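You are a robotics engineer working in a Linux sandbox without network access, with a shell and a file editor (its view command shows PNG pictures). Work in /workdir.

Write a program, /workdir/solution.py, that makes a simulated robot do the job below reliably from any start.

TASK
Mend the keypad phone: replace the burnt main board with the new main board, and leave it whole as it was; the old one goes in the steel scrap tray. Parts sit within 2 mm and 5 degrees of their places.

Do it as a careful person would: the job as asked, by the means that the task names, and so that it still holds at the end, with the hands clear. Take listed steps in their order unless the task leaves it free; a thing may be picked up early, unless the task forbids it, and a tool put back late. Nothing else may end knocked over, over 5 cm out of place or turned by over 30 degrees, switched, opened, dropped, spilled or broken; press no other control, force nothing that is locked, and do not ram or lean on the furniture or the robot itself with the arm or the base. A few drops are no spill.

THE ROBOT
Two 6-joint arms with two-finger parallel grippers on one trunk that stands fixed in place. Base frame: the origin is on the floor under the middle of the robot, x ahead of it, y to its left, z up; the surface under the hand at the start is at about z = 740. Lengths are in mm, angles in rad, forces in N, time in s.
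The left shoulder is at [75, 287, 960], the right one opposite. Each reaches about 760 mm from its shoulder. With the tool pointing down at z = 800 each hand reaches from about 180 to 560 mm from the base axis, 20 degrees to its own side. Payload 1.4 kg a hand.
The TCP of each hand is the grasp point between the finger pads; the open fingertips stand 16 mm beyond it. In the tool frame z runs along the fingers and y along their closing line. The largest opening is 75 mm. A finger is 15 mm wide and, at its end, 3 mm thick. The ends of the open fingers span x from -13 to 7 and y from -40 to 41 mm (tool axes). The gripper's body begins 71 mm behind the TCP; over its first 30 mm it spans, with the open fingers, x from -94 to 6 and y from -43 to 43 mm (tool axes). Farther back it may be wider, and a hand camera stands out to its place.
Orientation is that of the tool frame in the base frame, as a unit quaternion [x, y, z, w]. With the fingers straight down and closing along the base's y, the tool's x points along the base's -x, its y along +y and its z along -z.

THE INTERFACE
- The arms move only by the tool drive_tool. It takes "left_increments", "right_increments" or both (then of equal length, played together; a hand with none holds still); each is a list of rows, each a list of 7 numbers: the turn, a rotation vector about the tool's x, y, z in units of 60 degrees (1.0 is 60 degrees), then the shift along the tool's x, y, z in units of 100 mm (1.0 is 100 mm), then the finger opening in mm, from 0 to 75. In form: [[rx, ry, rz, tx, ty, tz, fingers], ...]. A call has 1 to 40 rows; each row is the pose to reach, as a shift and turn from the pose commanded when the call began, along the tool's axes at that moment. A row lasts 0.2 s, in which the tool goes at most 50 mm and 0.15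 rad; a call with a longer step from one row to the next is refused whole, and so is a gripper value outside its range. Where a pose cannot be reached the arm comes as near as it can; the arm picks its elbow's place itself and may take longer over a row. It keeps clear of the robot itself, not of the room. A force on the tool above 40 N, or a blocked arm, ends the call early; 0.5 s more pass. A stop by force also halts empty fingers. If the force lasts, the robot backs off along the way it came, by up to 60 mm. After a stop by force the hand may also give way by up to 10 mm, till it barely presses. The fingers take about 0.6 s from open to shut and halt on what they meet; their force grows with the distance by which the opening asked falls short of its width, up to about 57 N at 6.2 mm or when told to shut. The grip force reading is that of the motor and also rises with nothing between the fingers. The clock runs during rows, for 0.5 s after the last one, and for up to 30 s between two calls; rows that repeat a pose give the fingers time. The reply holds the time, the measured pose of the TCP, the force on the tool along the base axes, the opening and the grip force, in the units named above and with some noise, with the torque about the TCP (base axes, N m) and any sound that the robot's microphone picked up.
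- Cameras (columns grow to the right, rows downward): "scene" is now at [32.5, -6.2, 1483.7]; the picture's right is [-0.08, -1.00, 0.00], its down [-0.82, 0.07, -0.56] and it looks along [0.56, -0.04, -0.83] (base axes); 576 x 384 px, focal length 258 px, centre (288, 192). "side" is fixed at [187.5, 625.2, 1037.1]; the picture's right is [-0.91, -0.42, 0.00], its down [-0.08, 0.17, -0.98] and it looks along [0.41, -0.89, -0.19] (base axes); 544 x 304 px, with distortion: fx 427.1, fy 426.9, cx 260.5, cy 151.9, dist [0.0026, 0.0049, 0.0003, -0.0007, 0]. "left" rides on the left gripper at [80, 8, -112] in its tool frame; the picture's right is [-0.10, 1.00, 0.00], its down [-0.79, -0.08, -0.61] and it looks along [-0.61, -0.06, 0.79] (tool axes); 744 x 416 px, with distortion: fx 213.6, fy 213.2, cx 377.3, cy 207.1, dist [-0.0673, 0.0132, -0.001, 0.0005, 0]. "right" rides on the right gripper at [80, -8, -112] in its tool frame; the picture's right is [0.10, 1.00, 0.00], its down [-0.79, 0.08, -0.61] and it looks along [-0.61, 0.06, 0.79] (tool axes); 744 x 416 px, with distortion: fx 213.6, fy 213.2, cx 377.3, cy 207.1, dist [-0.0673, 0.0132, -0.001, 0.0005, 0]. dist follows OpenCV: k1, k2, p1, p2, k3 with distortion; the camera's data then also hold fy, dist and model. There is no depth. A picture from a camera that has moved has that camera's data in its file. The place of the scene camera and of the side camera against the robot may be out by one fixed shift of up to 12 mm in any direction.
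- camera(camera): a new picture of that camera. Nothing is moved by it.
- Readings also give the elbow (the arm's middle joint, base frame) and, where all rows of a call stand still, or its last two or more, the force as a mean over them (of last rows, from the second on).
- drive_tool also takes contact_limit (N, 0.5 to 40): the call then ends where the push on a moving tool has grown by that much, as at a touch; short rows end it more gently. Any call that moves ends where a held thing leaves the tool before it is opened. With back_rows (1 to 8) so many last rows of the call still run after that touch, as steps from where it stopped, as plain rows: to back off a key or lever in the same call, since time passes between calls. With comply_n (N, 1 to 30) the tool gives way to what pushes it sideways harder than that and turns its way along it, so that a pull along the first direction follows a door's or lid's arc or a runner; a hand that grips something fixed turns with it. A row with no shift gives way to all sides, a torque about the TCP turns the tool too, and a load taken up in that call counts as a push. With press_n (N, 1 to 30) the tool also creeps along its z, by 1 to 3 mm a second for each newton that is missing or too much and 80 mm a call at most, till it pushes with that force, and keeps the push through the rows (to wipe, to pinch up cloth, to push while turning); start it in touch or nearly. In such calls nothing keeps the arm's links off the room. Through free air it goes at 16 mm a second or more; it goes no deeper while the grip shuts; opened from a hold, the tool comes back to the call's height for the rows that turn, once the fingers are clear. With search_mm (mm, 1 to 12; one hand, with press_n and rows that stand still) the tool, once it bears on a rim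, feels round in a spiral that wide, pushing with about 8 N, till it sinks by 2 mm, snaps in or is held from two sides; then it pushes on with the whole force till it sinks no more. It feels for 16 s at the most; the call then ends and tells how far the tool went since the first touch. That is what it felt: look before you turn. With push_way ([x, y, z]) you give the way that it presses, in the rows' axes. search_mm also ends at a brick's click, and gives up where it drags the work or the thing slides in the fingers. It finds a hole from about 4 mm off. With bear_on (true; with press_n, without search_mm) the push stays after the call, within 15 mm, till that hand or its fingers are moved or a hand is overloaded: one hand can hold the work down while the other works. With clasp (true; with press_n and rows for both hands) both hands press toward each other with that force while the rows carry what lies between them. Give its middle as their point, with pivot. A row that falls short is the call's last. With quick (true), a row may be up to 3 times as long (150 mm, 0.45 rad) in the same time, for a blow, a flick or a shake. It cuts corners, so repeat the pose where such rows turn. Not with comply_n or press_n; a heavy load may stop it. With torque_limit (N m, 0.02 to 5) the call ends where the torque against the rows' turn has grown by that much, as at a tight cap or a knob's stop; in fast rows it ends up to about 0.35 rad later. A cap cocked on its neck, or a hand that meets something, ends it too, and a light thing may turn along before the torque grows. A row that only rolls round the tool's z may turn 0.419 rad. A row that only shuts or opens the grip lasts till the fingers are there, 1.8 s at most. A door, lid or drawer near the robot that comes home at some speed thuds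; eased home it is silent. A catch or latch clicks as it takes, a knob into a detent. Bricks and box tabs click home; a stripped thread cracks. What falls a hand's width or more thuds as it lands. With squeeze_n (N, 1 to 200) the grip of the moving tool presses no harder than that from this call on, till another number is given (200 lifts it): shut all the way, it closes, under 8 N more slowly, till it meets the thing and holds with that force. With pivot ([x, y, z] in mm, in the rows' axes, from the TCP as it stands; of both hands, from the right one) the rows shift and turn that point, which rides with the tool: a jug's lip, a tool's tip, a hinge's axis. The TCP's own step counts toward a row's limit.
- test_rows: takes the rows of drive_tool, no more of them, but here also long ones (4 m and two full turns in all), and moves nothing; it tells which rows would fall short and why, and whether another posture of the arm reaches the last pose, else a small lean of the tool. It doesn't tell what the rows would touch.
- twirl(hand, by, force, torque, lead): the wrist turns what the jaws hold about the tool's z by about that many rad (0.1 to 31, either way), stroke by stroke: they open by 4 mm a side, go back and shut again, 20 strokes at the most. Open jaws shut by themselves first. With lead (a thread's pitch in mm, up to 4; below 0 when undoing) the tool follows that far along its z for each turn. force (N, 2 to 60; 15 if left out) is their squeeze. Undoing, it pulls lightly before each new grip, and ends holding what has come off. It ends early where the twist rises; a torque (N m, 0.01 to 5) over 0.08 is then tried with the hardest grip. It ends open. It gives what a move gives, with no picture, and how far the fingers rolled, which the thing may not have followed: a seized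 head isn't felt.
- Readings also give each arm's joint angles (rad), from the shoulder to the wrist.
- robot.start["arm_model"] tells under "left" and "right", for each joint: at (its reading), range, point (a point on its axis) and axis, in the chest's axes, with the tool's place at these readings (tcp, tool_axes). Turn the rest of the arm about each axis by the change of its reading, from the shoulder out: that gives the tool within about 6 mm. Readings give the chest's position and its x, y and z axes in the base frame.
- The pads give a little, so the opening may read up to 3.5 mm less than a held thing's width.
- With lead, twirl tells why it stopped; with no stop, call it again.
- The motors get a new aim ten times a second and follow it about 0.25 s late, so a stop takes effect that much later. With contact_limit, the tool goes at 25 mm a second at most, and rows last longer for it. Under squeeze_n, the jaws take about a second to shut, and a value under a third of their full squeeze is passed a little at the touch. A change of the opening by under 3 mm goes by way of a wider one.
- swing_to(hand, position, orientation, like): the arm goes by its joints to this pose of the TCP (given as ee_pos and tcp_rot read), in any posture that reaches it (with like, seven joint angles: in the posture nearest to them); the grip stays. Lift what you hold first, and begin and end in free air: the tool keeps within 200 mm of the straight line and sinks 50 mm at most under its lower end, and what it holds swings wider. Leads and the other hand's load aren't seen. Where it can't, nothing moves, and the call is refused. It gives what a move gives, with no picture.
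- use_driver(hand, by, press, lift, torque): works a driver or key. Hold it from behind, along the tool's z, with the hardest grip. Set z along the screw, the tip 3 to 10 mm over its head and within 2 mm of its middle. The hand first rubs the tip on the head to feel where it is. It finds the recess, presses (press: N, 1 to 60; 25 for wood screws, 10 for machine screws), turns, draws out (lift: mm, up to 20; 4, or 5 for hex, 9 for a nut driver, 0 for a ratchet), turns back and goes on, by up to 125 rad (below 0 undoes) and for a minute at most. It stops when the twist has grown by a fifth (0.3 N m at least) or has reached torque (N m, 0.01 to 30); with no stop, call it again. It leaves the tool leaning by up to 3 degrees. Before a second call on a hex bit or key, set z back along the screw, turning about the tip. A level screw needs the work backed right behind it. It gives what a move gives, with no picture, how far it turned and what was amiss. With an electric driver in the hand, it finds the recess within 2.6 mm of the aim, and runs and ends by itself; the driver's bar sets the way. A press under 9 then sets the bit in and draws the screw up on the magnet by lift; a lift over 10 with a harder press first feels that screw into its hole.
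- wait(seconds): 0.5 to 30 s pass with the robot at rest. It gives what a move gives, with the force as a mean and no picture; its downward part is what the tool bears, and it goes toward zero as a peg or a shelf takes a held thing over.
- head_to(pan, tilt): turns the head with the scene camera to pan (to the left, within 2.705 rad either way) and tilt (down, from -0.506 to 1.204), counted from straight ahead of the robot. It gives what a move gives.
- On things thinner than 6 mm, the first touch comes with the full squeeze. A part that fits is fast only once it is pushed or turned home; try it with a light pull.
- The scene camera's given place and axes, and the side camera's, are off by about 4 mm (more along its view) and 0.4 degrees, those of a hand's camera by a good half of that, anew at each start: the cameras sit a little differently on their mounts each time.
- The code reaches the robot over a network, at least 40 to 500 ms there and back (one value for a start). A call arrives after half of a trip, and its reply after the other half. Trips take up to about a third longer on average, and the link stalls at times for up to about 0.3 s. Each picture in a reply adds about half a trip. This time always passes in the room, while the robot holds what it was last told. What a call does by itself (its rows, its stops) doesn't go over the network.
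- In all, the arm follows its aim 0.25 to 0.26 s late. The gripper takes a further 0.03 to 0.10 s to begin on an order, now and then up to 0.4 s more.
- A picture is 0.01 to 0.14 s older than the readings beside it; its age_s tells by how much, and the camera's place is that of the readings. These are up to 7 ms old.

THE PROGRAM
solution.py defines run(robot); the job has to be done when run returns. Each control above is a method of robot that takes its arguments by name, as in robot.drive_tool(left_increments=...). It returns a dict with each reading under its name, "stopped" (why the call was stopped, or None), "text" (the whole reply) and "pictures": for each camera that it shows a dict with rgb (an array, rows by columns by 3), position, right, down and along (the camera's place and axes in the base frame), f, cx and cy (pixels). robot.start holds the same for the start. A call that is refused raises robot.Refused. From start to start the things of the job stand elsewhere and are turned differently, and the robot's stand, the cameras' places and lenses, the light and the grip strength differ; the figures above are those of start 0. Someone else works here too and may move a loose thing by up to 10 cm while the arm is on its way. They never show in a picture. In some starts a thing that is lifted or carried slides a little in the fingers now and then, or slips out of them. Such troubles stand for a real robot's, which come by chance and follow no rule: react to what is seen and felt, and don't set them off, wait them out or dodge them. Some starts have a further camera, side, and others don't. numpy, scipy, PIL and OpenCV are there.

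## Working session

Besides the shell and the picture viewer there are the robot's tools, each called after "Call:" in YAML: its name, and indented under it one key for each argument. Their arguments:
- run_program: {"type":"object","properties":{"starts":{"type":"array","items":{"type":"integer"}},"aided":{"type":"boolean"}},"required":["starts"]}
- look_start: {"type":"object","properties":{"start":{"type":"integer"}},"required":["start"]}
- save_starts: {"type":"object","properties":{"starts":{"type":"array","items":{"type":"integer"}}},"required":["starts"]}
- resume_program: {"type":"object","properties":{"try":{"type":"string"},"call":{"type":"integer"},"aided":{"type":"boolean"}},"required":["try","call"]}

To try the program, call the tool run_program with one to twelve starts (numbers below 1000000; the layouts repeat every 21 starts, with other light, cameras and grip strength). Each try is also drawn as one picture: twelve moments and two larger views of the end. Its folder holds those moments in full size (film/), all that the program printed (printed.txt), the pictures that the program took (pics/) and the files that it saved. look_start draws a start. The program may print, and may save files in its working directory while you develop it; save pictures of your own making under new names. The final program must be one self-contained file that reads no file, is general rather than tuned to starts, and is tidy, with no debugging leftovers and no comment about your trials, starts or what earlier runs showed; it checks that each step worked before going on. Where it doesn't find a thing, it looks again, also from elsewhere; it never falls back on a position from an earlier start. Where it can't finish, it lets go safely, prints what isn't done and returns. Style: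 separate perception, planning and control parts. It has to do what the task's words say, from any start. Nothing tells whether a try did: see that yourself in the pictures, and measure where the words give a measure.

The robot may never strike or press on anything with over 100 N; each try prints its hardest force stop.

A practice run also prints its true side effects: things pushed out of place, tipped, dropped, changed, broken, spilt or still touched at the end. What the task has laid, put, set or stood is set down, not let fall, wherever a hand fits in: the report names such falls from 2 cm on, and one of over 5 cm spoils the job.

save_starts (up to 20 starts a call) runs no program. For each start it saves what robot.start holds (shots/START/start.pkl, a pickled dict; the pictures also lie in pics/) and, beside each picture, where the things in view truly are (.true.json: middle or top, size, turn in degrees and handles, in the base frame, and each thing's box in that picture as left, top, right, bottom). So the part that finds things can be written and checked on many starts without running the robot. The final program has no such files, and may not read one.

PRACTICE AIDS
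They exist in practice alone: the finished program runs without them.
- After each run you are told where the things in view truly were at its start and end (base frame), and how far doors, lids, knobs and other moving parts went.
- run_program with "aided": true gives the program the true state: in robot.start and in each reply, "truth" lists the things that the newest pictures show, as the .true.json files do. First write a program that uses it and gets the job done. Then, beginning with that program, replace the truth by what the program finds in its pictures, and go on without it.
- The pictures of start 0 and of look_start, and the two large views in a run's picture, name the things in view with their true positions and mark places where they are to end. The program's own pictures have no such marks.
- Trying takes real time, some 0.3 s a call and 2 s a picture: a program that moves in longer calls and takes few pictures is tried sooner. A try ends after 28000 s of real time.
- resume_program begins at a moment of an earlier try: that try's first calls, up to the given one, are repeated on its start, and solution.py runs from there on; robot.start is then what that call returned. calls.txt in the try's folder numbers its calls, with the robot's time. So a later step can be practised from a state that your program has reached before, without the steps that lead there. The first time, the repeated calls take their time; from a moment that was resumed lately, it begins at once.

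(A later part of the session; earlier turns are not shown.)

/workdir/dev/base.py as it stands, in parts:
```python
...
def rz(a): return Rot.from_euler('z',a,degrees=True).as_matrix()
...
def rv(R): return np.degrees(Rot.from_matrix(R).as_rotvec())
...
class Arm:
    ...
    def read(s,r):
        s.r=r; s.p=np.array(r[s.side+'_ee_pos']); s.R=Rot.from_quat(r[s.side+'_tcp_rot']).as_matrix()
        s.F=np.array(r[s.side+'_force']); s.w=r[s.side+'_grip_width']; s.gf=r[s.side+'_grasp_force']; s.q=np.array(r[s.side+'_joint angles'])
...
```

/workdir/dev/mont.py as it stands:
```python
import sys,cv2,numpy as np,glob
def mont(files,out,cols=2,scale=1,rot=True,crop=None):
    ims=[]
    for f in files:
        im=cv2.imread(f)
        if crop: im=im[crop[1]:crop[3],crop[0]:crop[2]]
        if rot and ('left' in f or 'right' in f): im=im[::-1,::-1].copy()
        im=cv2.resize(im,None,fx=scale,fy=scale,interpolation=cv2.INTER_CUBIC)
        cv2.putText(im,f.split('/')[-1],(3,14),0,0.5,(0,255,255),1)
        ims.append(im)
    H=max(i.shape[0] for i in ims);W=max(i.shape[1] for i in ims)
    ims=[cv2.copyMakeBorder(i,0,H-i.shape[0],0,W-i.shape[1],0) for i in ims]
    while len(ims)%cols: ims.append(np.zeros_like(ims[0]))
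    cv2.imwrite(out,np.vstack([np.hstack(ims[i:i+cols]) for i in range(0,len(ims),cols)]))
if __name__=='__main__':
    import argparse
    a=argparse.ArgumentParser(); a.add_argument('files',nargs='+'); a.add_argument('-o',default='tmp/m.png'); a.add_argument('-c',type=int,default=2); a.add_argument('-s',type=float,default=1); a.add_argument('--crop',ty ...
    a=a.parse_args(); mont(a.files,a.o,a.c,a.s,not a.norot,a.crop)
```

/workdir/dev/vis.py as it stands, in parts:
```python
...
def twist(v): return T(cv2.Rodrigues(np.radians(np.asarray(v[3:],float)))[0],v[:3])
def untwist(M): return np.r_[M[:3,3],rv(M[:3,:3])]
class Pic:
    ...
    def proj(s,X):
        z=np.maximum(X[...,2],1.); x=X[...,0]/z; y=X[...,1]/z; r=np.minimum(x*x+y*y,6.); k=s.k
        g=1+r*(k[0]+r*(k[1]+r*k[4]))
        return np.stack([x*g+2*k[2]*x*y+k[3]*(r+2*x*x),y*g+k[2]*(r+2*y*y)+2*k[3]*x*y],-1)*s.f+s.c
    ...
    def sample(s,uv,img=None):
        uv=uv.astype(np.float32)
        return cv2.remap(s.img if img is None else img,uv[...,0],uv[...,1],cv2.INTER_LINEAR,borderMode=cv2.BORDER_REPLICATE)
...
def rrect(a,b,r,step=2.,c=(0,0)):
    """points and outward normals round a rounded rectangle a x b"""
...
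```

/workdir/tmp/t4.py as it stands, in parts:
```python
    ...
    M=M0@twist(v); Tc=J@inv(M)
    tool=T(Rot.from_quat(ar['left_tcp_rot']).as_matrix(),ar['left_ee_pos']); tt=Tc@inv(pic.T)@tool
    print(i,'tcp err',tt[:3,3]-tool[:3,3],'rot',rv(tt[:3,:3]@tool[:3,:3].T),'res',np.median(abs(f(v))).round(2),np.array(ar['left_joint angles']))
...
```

Call:
resume_program:
  try: "005_start1"
  call: 26
  aided: true

```text
start 1: the program ran to its end; ended at 63 s after 32 calls; force stops 0; side effects: none; picture: runs/006_start1/film.png
truly, at the start (base frame, mm): new main board middle [485.0, 201.0, 758.0], turned -113.0 degrees; front shell middle [507.0, 15.0, 769.0], turned -90.0 degrees; red back cover middle [507.0, 15.0, 776.0], turned -90.0 degrees; scrap top [512.0, -180.0, 746.0], turned -90.0 degrees; parts stand middle [485.0, 201.0, 748.0], turned -113.0 degrees; steel scrap tray middle [512.0, -180.0, 751.0], turned -90.0 degrees; blue main board middle [538.0, 377.0, 755.0], turned -90.0 degrees
truly, at the end (base frame, mm): new main board middle [485.0, 201.0, 758.0], turned -113.0 degrees; blue phone battery middle [507.0, 3.0, 777.0], turned -90.0 degrees; front shell middle [507.0, 15.0, 769.0], turned -90.0 degrees; grey middle frame middle [507.0, 15.0, 775.0], turned -90.0 degrees; red back cover middle [396.0, 135.0, 746.0], turned -90.0 degrees; burnt main board middle [507.0, 15.0, 775.0], turned -90.0 degrees; scrap top [512.0, -180.0, 746.0], turned -90.0 degrees; parts stand middle [485.0, 201.0, 748.0], turned -113.0 degrees; blue main board middle [538.0, 377.0, 755.0], turned -90.0 degrees; steel scrap tray middle [512.0, -180.0, 751.0], turned -90.0 degrees; parts stand middle [625.0, -155.0, 748.0], turned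 -90.0 degrees; white speaker cover middle [612.0, 389.0, 752.0], turned -90.0 degrees; black phone battery middle [538.0, 459.0, 757.0], turned -90.0 degrees; parts stand middle [610.0, 425.0, 748.0], turned -90.0 degrees; grey board cover middle [612.0, 455.0, 753.0], turned -90.0 degrees; teal back cover middle [692.0, 425.0, 751.0], turned -90.0 degrees
d [400. 130. 830.] err [-2.   1.5 -3.9] rot [1.2 1.1 0. ] F [ 6.3 -2.9 -1. ] w 59.0 48.8 q [ 0.43  0.5   0.    1.82  0.71  1.26 -1.14] 
 l t 33.2 cmd [400. 130. 775.] err [ 4.7 -2.1  3.4] rot [ 0.2 -0.8  0.1] F [ 0.8 -1.4  1.8] w 59.0 49.5 q [ 0.43  0.59  0.    1.89  0.5   1.26 -1.14] 
 l t 35.0 cmd [400. 130. 752.] err [-0.7  0.6 10. ] rot [0.5 0.  0.1] F [-1.9  1.   5.6] w 59.0 48.9 q [ 0.43  0.62  0.    1.92  0.46  1.26 -1.14] 
 l t 36.8 cmd [400. 130. 752.] err [-0.2  0.1  9.6] rot [ 0.3 -0.2  0.1] F [-1.8  0.1  7.1] w 74.6 0.1 q [ 0.43  0.62  0.    1.92  0.45  1.25 -1.14] 
 l t 38.6 cmd [400. 130. 850.] err [-2.5  1.7 -3.5] rot [ 0.5  0.5 -0. ] F [-1.6  0.6 -3.3] w 74.9 0.0 q [ 0.43  0.45  0.    1.8   0.76  1.25 -1.14] 
 l t 40.9 cmd [511.   4. 830.] err [ 2.4 -0.5  2.2] rot [-0.9 -0.7 -0.3] F [-11.    6.8  -0.9] w 74.9 0.1 q [ 0.55  1.18  0.    0.57  1.19  1.26 -1.01] 
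 l t 42.1 cmd [511. -15. 815.] err [ 5.7 -2.4  7.7] rot [-1.3 -1.8 -0.3] F [ 1.1  0.6 -1. ] w 74.9 0.0 q [ 0.58  1.31  0.    0.34  1.26  1.27 -0.98] 
 l t 43.5 cmd [511. -50. 815.] err [ -2.9   5.6 -12.9] rot [1.7 1.1 0.3] F [ 8.1 -5.7 -0.3] w 74.9 0.1 q [ 0.59  1.28  0.    0.52  1.07  1.15 -0.93] 
 l t 45.5 cmd [460.  -5. 820.] err [ 0.2 -4.2  5.7] rot [-1.3 -0.5 -0.6] F [ 9.1 -7.5 -1.3] w 74.9 0.0 q [ 0.7   1.16  0.    0.64  1.26  1.49 -0.9 ] 
 l t 49.0 cmd [500.  30. 825.] err [ 0.5 -5.6  6. ] rot [-1.3 -0.6 -0.6] F [ 8.7 -4.9  0.2] w 74.9 0.0 q [0.56 0.9  0.   1.11 0.75 1.57 0.02] 
 l t 51.2 cmd [520.  30. 820.] err [ 0.9 -5.3 11.5] rot [-1.9 -1.1 -0.6] F [-9.5  7.8 -0.9] w 74.9 0.0 q [0.56 0.92 0.   1.11 0.71 1.78 0.52] 
 l t 52.6 cmd [550.  30. 815.] err [ 0.1 -0.8  2.8] rot [ 0.1 -0.   0.5] F [-8.2  4.8  1. ] w 74.9 0.1 q [0.56 0.93 0.   1.19 0.5  1.89 0.48] 
 l t 54.0 cmd [510.  30. 810.] err [ 4.9 -0.2  0.2] rot [ 0.  -0.4  0.9] F [ 7.2 -5.  -2.2] w 74.9 0.1 q [0.64 0.74 0.   1.64 0.07 2.02 0.49] 
 l t 56.6 cmd [450. 250. 880.] err [-1.6 -1.  -6. ] rot [0.6 0.4 0.6] F [-6.9  1.5 -1.1] w 74.9 0.0 q [0.14 0.38 0.   1.8  0.63 1.63 0.14] 
 r t 59.1 cmd [450. -60. 880.] err [ 1.6 -1.7  0.7] rot [-0.2  0.  -0.5] F [-8.9 -4.4 -1.6] w 75.3 0.1 q [ 0.54  0.62  0.    1.41  0.78  1.49 -0.23] 
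 r t 61.4 cmd [507.  15. 830.] err [ 2.4  1.  -1.3] rot [-0.2 -0.2 -0.5] F [-11.3  -7.6  -0.8] w 75.3 0.2 q [ 0.57  1.15  0.    0.65  1.09  1.22 -0.95] 
 r t 62.7 cmd [507.  40. 815.] err [3.3 0.3 0.3] rot [-0.7 -0.6 -0.2] F [-9.9 -5.6  1. ] w 75.3 0.1 q [ 0.58  1.17  0.    0.68  0.98  1.16 -0.92]
```

```bash
cd /workdir/runs/006_start1/pics; ls *.png | tr '\n' ' '; python3 /workdir/dev/mont.py $(ls 0*_left.png | tail -8 | sed -n '2,3p;5,8p') --crop 210 0 550 220 -s 2.4 -c 2 -o /workdir/tmp/m.png
```

```text
038_left.png 041_left.png 043_left.png 045_left.png 048_left.png 050_left.png 052_left.png 055_left.png 057_left.png 059_left.png 061_left.png 067_right.png 069_right.png 
```

View /workdir/tmp/m.png

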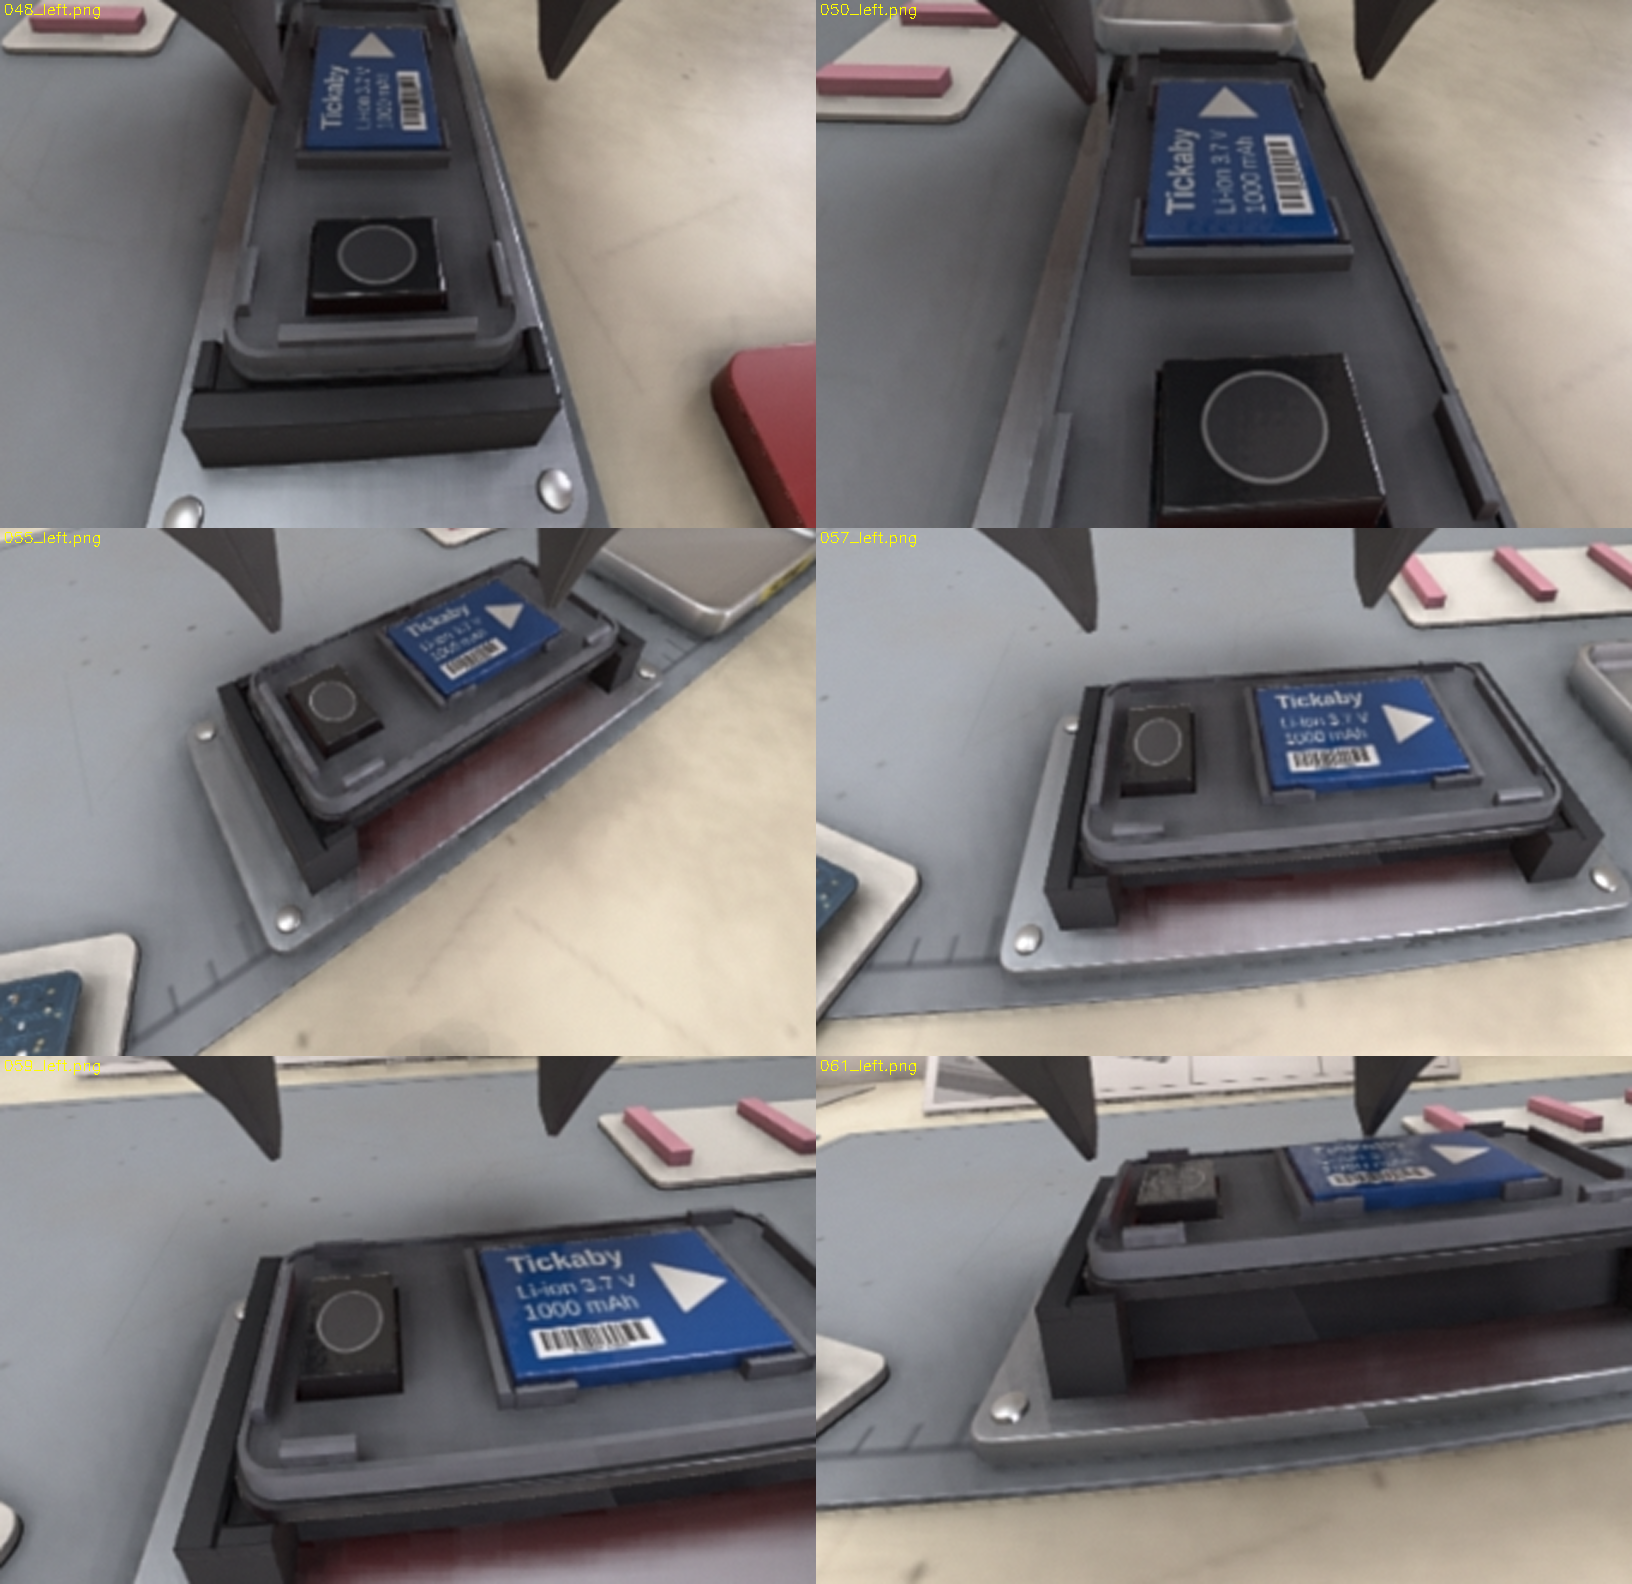

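```bash
cd /workdir
cat > dev/track.py <<'EOF'
LIGHT=(1/3,1/3,1/3); DARK=(-1/3,-1/3,-1/3); ANY=(0,0,0); RED=(1,-.5,-.5); BLUE=(-1,0,1)
class Edges:
    """Points on an object's edges: place, tangent, the way across (inside to outside), a direction that must face the camera, inside colour."""
    def __init__(s,X=None,D=None,O=None,F=None,W=None):
        X=np.zeros((0,3)) if X is None else np.asarray(X,float)
        s.a=np.stack([np.broadcast_to(np.zeros(3) if v is None else np.asarray(v,float),X.shape) for v in (X,D,O,F,W)],1)
    @staticmethod
    def of(a):
        e=Edges(); e.a=a; return e
    def __add__(s,o): return Edges.of(np.concatenate([s.a,o.a]))
    def __getitem__(s,k): return Edges.of(s.a[k])
    def __len__(s): return len(s.a)
    def moved(s,M):
        a=s.a.copy(); a[:,:4]=a[:,:4]@M[:3,:3].T; a[:,0]+=M[:3,3]; return Edges.of(a)
    def mirrored(s,ax):
        a=s.a.copy(); a[:,:4,ax]*=-1; return s+Edges.of(a)
    X=property(lambda s:s.a[:,0]); D=property(lambda s:s.a[:,1]); O=property(lambda s:s.a[:,2]); F=property(lambda s:s.a[:,3]); W=property(lambda s:s.a[:,4])
UP=np.array([0,0,1.])
def line(a,b,n,out,face,col):
    a=np.array(a,float); b=np.array(b,float); u=(np.arange(n)+.5)/n
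    return Edges(a+u[:,None]*(b-a),(b-a)/np.linalg.norm(b-a),out,face,col)
def loop(PN,z,col,kind='flat'):
    P,N=PN; X=np.c_[P,np.full(len(P),z)]; N=np.c_[N,np.zeros(len(P))]; D=np.cross(UP,N)
    F={'flat':UP,'back':-N,'front':N}[kind]
    return Edges(X,D,N,F,col)
def prism(PN,z0,z1,col): return loop(PN,z1,col,'back')+loop(PN,z0,col,'front')
def circle(c,r,n): 
    a=(np.arange(n)+.5)/n*2*np.pi; N=np.c_[np.cos(a),np.sin(a)]; return np.array(c)+r*N,N
def hidden(X,eye,boxes):
    """which points lie behind one of the boxes (pose, lo, hi), all in one frame"""
    out=np.zeros(len(X),bool)
    for M,lo,hi in boxes:
        Mi=inv(M); x=ap(Mi,X); d=ap(Mi,eye)-x; d=np.where(np.abs(d)<1e-9,1e-9,d)
        t0=(np.array(lo)-x)/d; t1=(np.array(hi)-x)/d
        near=np.minimum(t0,t1).max(1); far=np.maximum(t0,t1).min(1)
        out|=(near<far)&(far>0)&(near<1)
    return out
def visible(pic,E,M,boxes=(),margin=3):
    eye=inv(M)[:3,3]; v=eye-E.X; v/=np.linalg.norm(v,axis=1)[:,None]
    Xc=ap(M,E.X); uv=pic.proj(Xc); h,w=pic.rgb.shape[:2]
    ok=((v*E.F).sum(1)>=0)&(Xc[:,2]>20)&(np.hypot(Xc[:,0],Xc[:,1])<2.3*Xc[:,2])&(uv[:,0]>margin)&(uv[:,1]>margin)&(uv[:,0]<w-1-margin)&(uv[:,1]<h-1-margin)
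    ok&=~hidden(E.X,eye,boxes)
    if getattr(pic,'mask',None) is not None:
        k=np.clip(np.rint(uv).astype(int),0,[w-1,h-1]); ok&=pic.mask[k[:,1],k[:,0]]==0
    return ok
def measure(pic,E,M,reach,K=4):
    """image place and normal of each edge point, and the offsets and strengths of the best steps along that normal"""
    uv=pic.proj(ap(M,E.X)); t=pic.proj(ap(M,E.X+0.2*E.D))-uv; ln=np.linalg.norm(t,axis=1); t/=ln[:,None]+1e-9
    n=np.c_[t[:,1],-t[:,0]]; n*=np.where(((pic.proj(ap(M,E.X+0.2*E.O))-uv)*n).sum(1)<0,-1,1)[:,None]
    s=np.arange(-reach-1.5,reach+1.51,0.5)
    base=uv[:,None]+s[None,:,None]*n[:,None]
    prof=sum(pic.sample(base+k*t[:,None],pic.smooth) for k in(-1,0,1))/3
    d=prof[:,:-4]+prof[:,1:-3]-prof[:,3:-1]-prof[:,4:]; d*=0.5
    lum=prof[:,2:-2].mean(2); s=s[2:-2]
    signed=(d*E.W[:,None]).sum(2); free=~E.W.any(1)
    g=np.where(free[:,None],np.sqrt((d*d).mean(2)),signed)
    a,b,c=g[:,:-2],g[:,1:-1],g[:,2:]
    peak=(b>a)&(b>=c)&(b>0)
    pos=s[1:-1]+0.25*(a-c)/np.minimum(a-2*b+c,-1e-6)
    con=b/(lum[:,1:-1]+40); st=np.where(peak,con**2/(con**2+0.06**2),0)
    st=st*np.sqrt(np.maximum(b,0)/(b.max(1,keepdims=True).clip(1e-6)))
    k=np.argsort(-st,1)[:,:K]
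    pos=np.where(peak,pos,0)
    return uv,n,np.take_along_axis(pos,k,1),np.take_along_axis(st,k,1),np.minimum(ln/0.2,1.5)
def jacobian(pic,E,M,uv,n):
    return np.stack([((pic.proj(ap(M@twist(np.eye(6)[k]*0.01),E.X))-uv)*n).sum(1)/0.01 for k in range(6)],1)
class Fit: pass
def fit(pic,model,M0,prior,boxes=(),starts=40,reach=None,M=None):
    """pose of the model in the camera, near M0; prior = standard deviations (mm, degrees) in the model's frame"""
    prior=np.asarray(prior,float); M=M0.copy() if M is None else M; rng=np.random.default_rng(0)
    for stage in range(3):
        E=model[visible(pic,model,M,boxes)]
        f=Fit(); f.M=M; f.score=0; f.n=len(E); f.sd=prior; f.rms=9
        if len(E)<12: return f
        if stage==0 and reach is None:
            uv,n,*_=measure(pic,E,M,1); reach=np.clip(2.5*np.median(np.linalg.norm(jacobian(pic,E,M,uv,n)*prior,axis=1)),3,30)
        r=round(reach) if stage==0 else 3
        uv,n,pos,st,wt=measure(pic,E,M,r,6 if stage==0 else 3); J=jacobian(pic,E,M,uv,n)
        v0=untwist(inv(M0)@M)
        V=np.zeros((1,6))
        if stage==0: V=np.r_[V,rng.normal(size=(starts,6))*prior*0.8-v0]
        for sg in (np.geomspace(max(r/4,1.2),0.6,12) if stage==0 else (0.8,0.6,0.5,0.5)):
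            e=pos[None]-(V@J.T)[:,:,None]; p=st*np.exp(-0.5*(e/sg)**2); tot=p.sum(2)
            w=wt*tot/(tot+0.15); tgt=(p*pos).sum(2)/(tot+1e-9)
            w2=w/(4*sg*sg)
            H=np.einsum('sn,ni,nj->sij',w2,J,J,optimize=True)+np.diag(prior**-2)
            V=np.linalg.solve(H,((w2*tgt)@J-v0/prior**2)[...,None])[...,0]
        sc=(wt*p.max(2)).sum(1)-1.0*(((V+v0)/prior)**2).sum(1)
        k=np.argmax(sc); M=M@twist(V[k])
    f.M=M; f.score=(wt*np.minimum(p[k].max(1)*1.5,1)).sum()/wt.sum(); f.H=H[k]; f.sd=np.sqrt(np.diag(np.linalg.inv(H[k])))
    f.rms=np.sqrt((w[k]*(tgt[k]-J@V[k])**2).sum()/w[k].sum().clip(1e-6)); f.E=E; f.w=w[k]/wt
    return f
def prep(pic):
    pic.smooth=cv2.GaussianBlur(pic.img,(0,0),0.5); return pic
def draw(pic,items,box=None,sc=4,gamma=0.6,rot=True):
    """items: (edges, M, colour or weights)"""
    if box is None:
        uv=np.concatenate([pic.proj(ap(M,E.X)) for E,M,_ in items if len(E)]); h,w=pic.rgb.shape[:2]
        lo=np.maximum(uv.min(0)-10,0).astype(int); hi=np.minimum(uv.max(0)+10,[w,h]).astype(int); box=(*lo,*hi)
    im=(255*(pic.rgb[box[1]:box[3],box[0]:box[2],::-1]/255.)**gamma).astype(np.uint8)
    im=cv2.resize(im,None,fx=sc,fy=sc,interpolation=cv2.INTER_CUBIC)
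    for E,M,c in items:
        if not len(E): continue
        uv=(pic.proj(ap(M,E.X))-box[:2]+0.5)*sc-0.5
        for i,u in enumerate(uv):
            col=c if isinstance(c,tuple) else ((0,255,0) if c[i]>0.5 else (0,0,255))
            cv2.circle(im,(int(round(u[0])),int(round(u[1]))),1,col,-1)
    return im[::-1,::-1].copy() if rot else im
def tile(ims,cols,out='tmp/m.png',labels=None):
    H=max(i.shape[0] for i in ims);W=max(i.shape[1] for i in ims)
    ims=[cv2.copyMakeBorder(i,0,H-i.shape[0],0,W-i.shape[1],0) for i in ims]
    for i,l in zip(ims,labels or []): cv2.putText(i,str(l),(3,14),0,0.5,(0,255,255),1)
    while len(ims)%cols: ims.append(np.zeros_like(ims[0]))
    cv2.imwrite(out,np.vstack([np.hstack(ims[i:i+cols]) for i in range(0,len(ims),cols)]))
def pose_of(r,side): return T(Rot.from_quat(r[side+'_tcp_rot']).as_matrix(),r[side+'_ee_pos'])
EOF
cat > dev/all.py <<'EOF'
for _f in ('base','kin','vis','track'): exec(open(f'/workdir/dev/{_f}.py').read())
EOF
cat > tmp/t5.py <<'EOF'
exec(open('dev/all.py').read())
log=pickle.load(open('runs/003_start0/log.pkl','rb'))
tag,cam,r,ar=log[0]; pic=Pic(r['pictures'][cam]); C=inv(pose_of(ar,cam))@pic.T; print(C)
# where rays through the finger outline meet the finger's inner plane
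im=cv2.resize((255*(pic.rgb[90:340,200:560,::-1]/255.)**0.5).astype(np.uint8),None,fx=4,fy=4,interpolation=cv2.INTER_CUBIC)
for sgn in(-1,1):
  for x in range(-80,21,10):
    for z in range(-70,21,10):
        u=(pic.proj(ap(inv(C),[[x,sgn*37.5,z]]))[0]-[200,90]+.5)*4
        cv2.circle(im,(int(u[0]),int(u[1])),2,(0,255,0) if x and z else (0,0,255),-1)
cv2.imwrite('tmp/m.png',im[::-1,::-1])
EOF
python3 tmp/t5.py
```

```text
[[   0.1    -0.79   -0.61   79.04]
 [   1.      0.08    0.06   -7.25]
 [   0.     -0.61    0.79 -112.1 ]
 [   0.      0.      0.      1.  ]]
```

View /workdir/tmp/m.png

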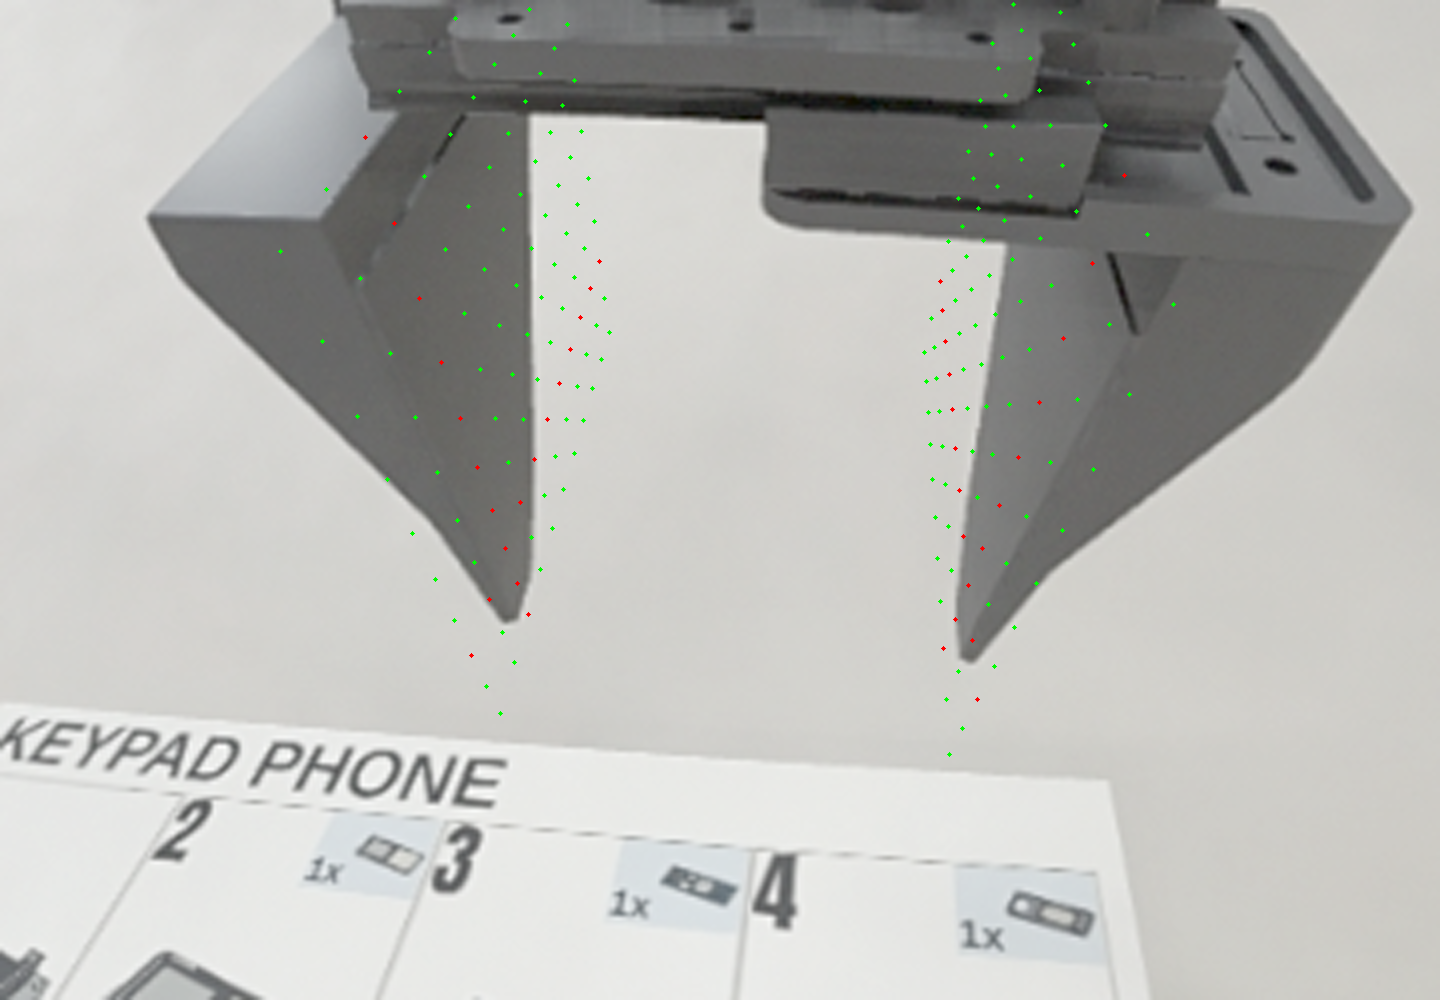

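```bash
cd /workdir; cat >> dev/track.py <<'EOF'
def mount(side):
    st=pickle.load(open('/workdir/shots/0/start.pkl','rb')); return inv(pose_of(st,side))@Pic(st['pictures'][side]).T
MOUNT={s:mount(s) for s in('left','right')}
def gripper_mask(pic,C,w):
    m=np.zeros(pic.rgb.shape[:2],np.uint8); Ci=inv(C)
    def fill(P): cv2.fillConvexPoly(m,cv2.convexHull(np.rint(pic.proj(ap(Ci,P))).astype(np.int32)),1)
    for sg in(-1,1):
        fill(np.array([(0,0,11),(-8,0,10),(-50,0,-45),(8,0,-65),(0,3,11),(3,6,-10),(8,20,-50),(8,22,-70),(-50,20,-55)])*[1,sg,1]+[0,sg*w/2,0])
    fill([(x,y,z) for x in(8,-90) for y in(-46,46) for z in(-62,-100)]+[(-15,0,-175)])
    return cv2.dilate(m,np.ones((7,7),np.uint8))
def handpic(entry,w=None):
    tag,cam,r,ar=entry; pic=prep(Pic(r['pictures'][cam])); pic.side=cam; pic.tool=pic.T@inv(MOUNT[cam])
    pic.w=ar[cam+'_grip_width']; pic.q=np.array(ar[cam+'_joint angles']); pic.mask=gripper_mask(pic,MOUNT[cam],pic.w); return pic
EOF
cat > dev/models.py <<'EOF'
PAR=dict(pl=168,pw=86,pr=6,ph=4,sx=77,sy=36,sr=3.3,sz=4.3,wx=69.5,wy=35,wz=27,wi=64.5,ex=56,maty=-47,cr=9,ctop=38.6,cbot=28,gx0=-52,gx1=-34,gp=5,gw=2.2,cl=128,cw=60,bly=23,matz=0)
def jig(p):
    g=type('P',(),p)
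    E=loop(rrect(g.pl,g.pw,g.pr,(16,28,3)),g.ph,ANY)
    S=loop(circle((g.sx,g.sy),g.sr,8),g.sz,ANY)
    q=line((g.wx,0,g.ph),(g.wx,g.wy,g.ph),12,(0,0,-1),(1,0,0),DARK)
    q+=line((g.wx,g.wy,g.ph+1),(g.wx,g.wy,g.wz-1),8,(0,1,0),(0,-1,0),DARK)
    q+=line((g.wx,g.wy,g.ph+1),(g.wx,g.wy,g.wz-1),8,(1,0,0),(-1,0,0),DARK)[:0]
    q+=line((g.ex,g.wy,g.ph),(g.wx,g.wy,g.ph),5,(0,0,-1),(0,1,0),DARK)
    q+=line((g.ex,g.wy,g.wz),(g.wx,g.wy,g.wz),5,(0,1,0),(0,-1,0),DARK)
    q+=line((g.wx,0,g.wz),(g.wx,g.wy,g.wz),10,(1,0,0),(-1,0,0),DARK)
    q+=line((g.wx,0,g.wz),(g.wx,g.wy,g.wz),8,(1,0,0),(1,0,0),ANY)
    E+=(S+q).mirrored(0).mirrored(1)
    E+=line((-130,g.maty,g.matz),(130,g.maty,g.matz),40,(0,-1,0),UP,DARK)
    return E
def jig_boxes(p):
    g=type('P',(),p); I=np.eye(4); m=0.8
    return [(I,(g.wi,-g.wy+m,g.ph+m),(g.wx-m,g.wy-m,g.wz-m)),(I,(-g.wx+m,-g.wy+m,g.ph+m),(-g.wi,g.wy-m,g.wz-m)),(I,(-g.wi,-g.bly,g.ph+m),(g.wi,g.bly,24)),
            (I,(g.ex,-g.wy+m,g.ph+m),(g.wx-m,g.wy-m,g.wz-m)),(I,(-g.wx+m,-g.wy+m,g.ph+m),(-g.ex,g.wy-m,g.wz-m)),(I,(-63,-30,24),(63,30,28)),(I,(-g.pl/2+2,-g.pw/2+m,0.5),(g.pl/2-2,g.pw/2-m,g.ph-m))]
def cover(p):
    g=type('P',(),p); o=rrect(g.cl,g.cw,g.cr,(16,30,5))
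    E=prism(o,g.cbot,g.ctop,RED)
    for k in range(6): E+=loop(rrect(g.gx1-g.gx0,g.gw,g.gw/2-.01,(0,3,1),((g.gx0+g.gx1)/2,(k-2.5)*g.gp)),39,DARK)
    return E
def cover_boxes(M=np.eye(4)): return [(M,(-63,-22,29),(63,22,38)),(M,(-56,-29.3,29),(56,29.3,38))]
EOF
echo "exec(open('/workdir/dev/models.py').read())" >> dev/all.py
cat > tmp/t6.py <<'EOF'
exec(open('dev/all.py').read())
from scipy.optimize import least_squares
V=[]
for run,y,corr,idx in (('004_start1',15,[-4,11,-10,1,.5,1.5],range(5,16)),('005_start1',15,[-4,11,-10,1,.5,1.5],[0,1]),('002_start0',-85,[0,0,-5,0,0,0],[2,3,4,5])):
    log=pickle.load(open(f'runs/{run}/log.pkl','rb'))
    for i in idx:
        pic=handpic(log[i]); J=T(rz(-90),[507,y,742])
        t=pic.tool.copy(); t[:3,3]+=corr[:3]; t[:3,:3]=twist(corr)[:3,:3]@t[:3,:3]
        M=inv(t@MOUNT[pic.side])@J
        f=fit(pic,cover(PAR),M,[7,7,7,1.5,1.5,1.5],cover_boxes(),starts=100)
        f=fit(pic,cover(PAR)+jig(PAR),f.M,[2,2,2,2,2,2],cover_boxes()+jig_boxes(PAR),starts=100)
        V.append([pic,f.M,J,f'{run[:3]}:{i}',f])
def ba(V,P,keys,build,boxes,rounds=(3,2,1.5,1,1)):
    for reach in rounds:
        A=[]
        for pic,M,*_ in V:
            E=build(P); ok=visible(pic,E,M,boxes(P)); uv,n,pos,st,wt=measure(pic,E[ok],M,3)
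            sc=st*np.exp(-0.5*(pos/reach)**2); k=sc.argmax(1); i=np.arange(len(k))
            A.append((ok,uv+n*pos[i,k][:,None],n,np.sqrt(wt*st[i,k])*(sc[i,k]>0.1)))
        p0=np.array([P[k] for k in keys],float)
        def res(x):
            E=build({**P,**dict(zip(keys,p0+x[:len(keys)]))}); r=[x[:len(keys)]*0.1]
            for (pic,M,*_),(ok,t,n,w),v in zip(V,A,x[len(keys):].reshape(-1,6)):
                r.append(((pic.proj(ap(M@twist(v),E.X[ok]))-t)*n).sum(1)*w); r.append(v*0.05)
            return np.concatenate(r)
        s=least_squares(res,np.zeros(len(keys)+6*len(V)),loss='soft_l1',f_scale=0.2*reach,max_nfev=8)
        P={**P,**dict(zip(keys,p0+s.x[:len(keys)]))}
        for v,x in zip(V,s.x[len(keys):].reshape(-1,6)): v[1]=v[1]@twist(x)
        print(np.median(abs(s.fun[s.fun!=0])).round(3),{k:round(float(P[k]),2) for k in keys})
    return P
keys=[k for k in PAR if k not in('cl','wi','bly','matz','ex')]
P=ba(V,PAR,keys,lambda p:cover(p)+jig(p),lambda p:cover_boxes()+jig_boxes(p))
ims=[]
for v in V:
    pic,M,J,name,_=v
    f=fit(pic,cover(P)+jig(P),M,[1,1,1,1,1,1],cover_boxes()+jig_boxes(P),starts=10)
    tt=J@inv(f.M)@inv(MOUNT[pic.side])
    print(name,tt[:3,3]-pic.tool[:3,3],rv(tt[:3,:3]@pic.tool[:3,:3].T),'score %.2f rms %.2f'%(f.score,f.rms),f.sd)
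    ims.append(draw(pic,[(f.E,f.M,f.w)],box=(230,0,530,230),sc=2.5))
tile([ims[k] for k in (1,4,8,12,14,16)],2)
pickle.dump((V,P),open('tmp/ba1.pkl','wb'))
EOF
time python3 tmp/t6.py
```

```text
0.224 {'pl': 169.34, 'pw': 84.26, 'pr': 6.41, 'ph': 3.96, 'sx': 77.38, 'sy': 36.24, 'sr': 3.02, 'sz': 4.4, 'wx': 70.08, 'wy': 33.77, 'wz': 26.52, 'maty': -47.01, 'cr': 9.36, 'ctop': 38.12, 'cbot': 28.29, 'gx0': -52.29, 'gx1': -34.94, 'gp': 4.98, 'gw': 2.2, 'cw': 59.86}
0.212 {'pl': 169.44, 'pw': 83.92, 'pr': 6.22, 'ph': 4.32, 'sx': 77.49, 'sy': 36.16, 'sr': 2.9, 'sz': 4.56, 'wx': 70.18, 'wy': 33.67, 'wz': 26.43, 'maty': -47.04, 'cr': 9.32, 'ctop': 38.09, 'cbot': 28.26, 'gx0': -52.32, 'gx1': -35.04, 'gp': 4.98, 'gw': 2.2, 'cw': 59.82}
0.193 {'pl': 169.5, 'pw': 83.44, 'pr': 6.11, 'ph': 4.7, 'sx': 77.59, 'sy': 36.14, 'sr': 2.85, 'sz': 4.7, 'wx': 70.24, 'wy': 33.61, 'wz': 26.51, 'maty': -47.13, 'cr': 9.28, 'ctop': 38.2, 'cbot': 28.22, 'gx0': -52.36, 'gx1': -35.09, 'gp': 4.98, 'gw': 2.2, 'cw': 59.74}
0.183 {'pl': 169.54, 'pw': 83.19, 'pr': 6.11, 'ph': 4.96, 'sx': 77.59, 'sy': 36.13, 'sr': 2.89, 'sz': 4.78, 'wx': 70.27, 'wy': 33.56, 'wz': 26.57, 'maty': -47.21, 'cr': 9.28, 'ctop': 38.25, 'cbot': 28.22, 'gx0': -52.36, 'gx1': -35.09, 'gp': 4.98, 'gw': 2.2, 'cw': 59.72}
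0.184 {'pl': 169.59, 'pw': 82.96, 'pr': 6.02, 'ph': 5.2, 'sx': 77.58, 'sy': 36.07, 'sr': 2.89, 'sz': 4.88, 'wx': 70.32, 'wy': 33.52, 'wz': 26.62, 'maty': -47.22, 'cr': 9.27, 'ctop': 38.32, 'cbot': 28.21, 'gx0': -52.36, 'gx1': -35.08, 'gp': 4.98, 'gw': 2.19, 'cw': 59.69}
004:5 [ -1.48   9.82 -10.05] [0.97 5.03 1.24] score 0.84 rms 0.28 [0.14 0.1  0.21 0.15 0.14 0.09]
004:6 [-1.53 11.02 -9.61] [0.83 5.07 1.19] score 0.85 rms 0.32 [0.1  0.1  0.15 0.13 0.11 0.08]
004:7 [  0.26  12.97 -10.67] [1.13 5.37 1.23] score 0.88 rms 0.34 [0.18 0.08 0.14 0.15 0.13 0.1 ]
004:8 [-1.96  9.76 -9.47] [0.55 5.14 1.45] score 0.85 rms 0.28 [0.19 0.12 0.22 0.16 0.15 0.1 ]
004:9 [ -0.37  13.67 -10.54] [1.27 4.49 1.86] score 0.91 rms 0.27 [0.1  0.11 0.23 0.16 0.15 0.08]
004:10 [ -0.39  10.7  -13.35] [0.77 5.06 0.58] score 0.86 rms 0.30 [0.09 0.08 0.14 0.14 0.1  0.08]
004:11 [ 3.92 15.74 -9.07] [-0.1   4.71  1.85] score 0.82 rms 0.36 [0.24 0.29 0.36 0.39 0.42 0.26]
004:12 [  1.15  11.49 -10.42] [-0.64  4.43  1.63] score 0.83 rms 0.33 [0.13 0.18 0.22 0.27 0.2  0.13]
004:13 [  7.76  14.52 -18.61] [-0.31  4.74 -0.03] score 0.72 rms 0.35 [0.07 0.12 0.08 0.13 0.09 0.09]
004:14 [ 12.39  15.43 -18.64] [-0.01  4.84 -1.01] score 0.55 rms 0.43 [0.15 0.27 0.1  0.17 0.12 0.19]
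004:15 [  8.75  18.59 -17.49] [ 0.49  5.26 -1.75] score 0.57 rms 0.39 [0.18 0.28 0.12 0.19 0.2  0.3 ]
005:0 [ -7.4   17.47 -18.01] [1.87 6.28 1.71] score 0.88 rms 0.30 [0.09 0.09 0.16 0.12 0.12 0.08]
005:1 [ -1.79  14.04 -10.73] [0.96 4.76 1.65] score 0.86 rms 0.32 [0.08 0.1  0.12 0.13 0.09 0.08]
002:2 [ 0.62  0.44 -2.85] [ 0.4  -1.04 -1.63] score 0.93 rms 0.23 [0.1  0.15 0.25 0.3  0.26 0.11]
002:3 [-0.03  1.49 -3.93] [ 0.19 -0.95 -1.54] score 0.92 rms 0.27 [0.1  0.13 0.2  0.26 0.24 0.1 ]
002:4 [ 1.61  2.36 -3.13] [ 0.28 -1.02 -1.51] score 0.93 rms 0.25 [0.09 0.11 0.18 0.24 0.21 0.08]
002:5 [ 0.28 -1.33 -2.29] [ 1.24 -0.26 -0.77] score 0.96 rms 0.23 [0.08 0.16 0.08 0.2  0.18 0.27]
real	0m50.483s
user	0m57.505s
sys	0m1.160s
```

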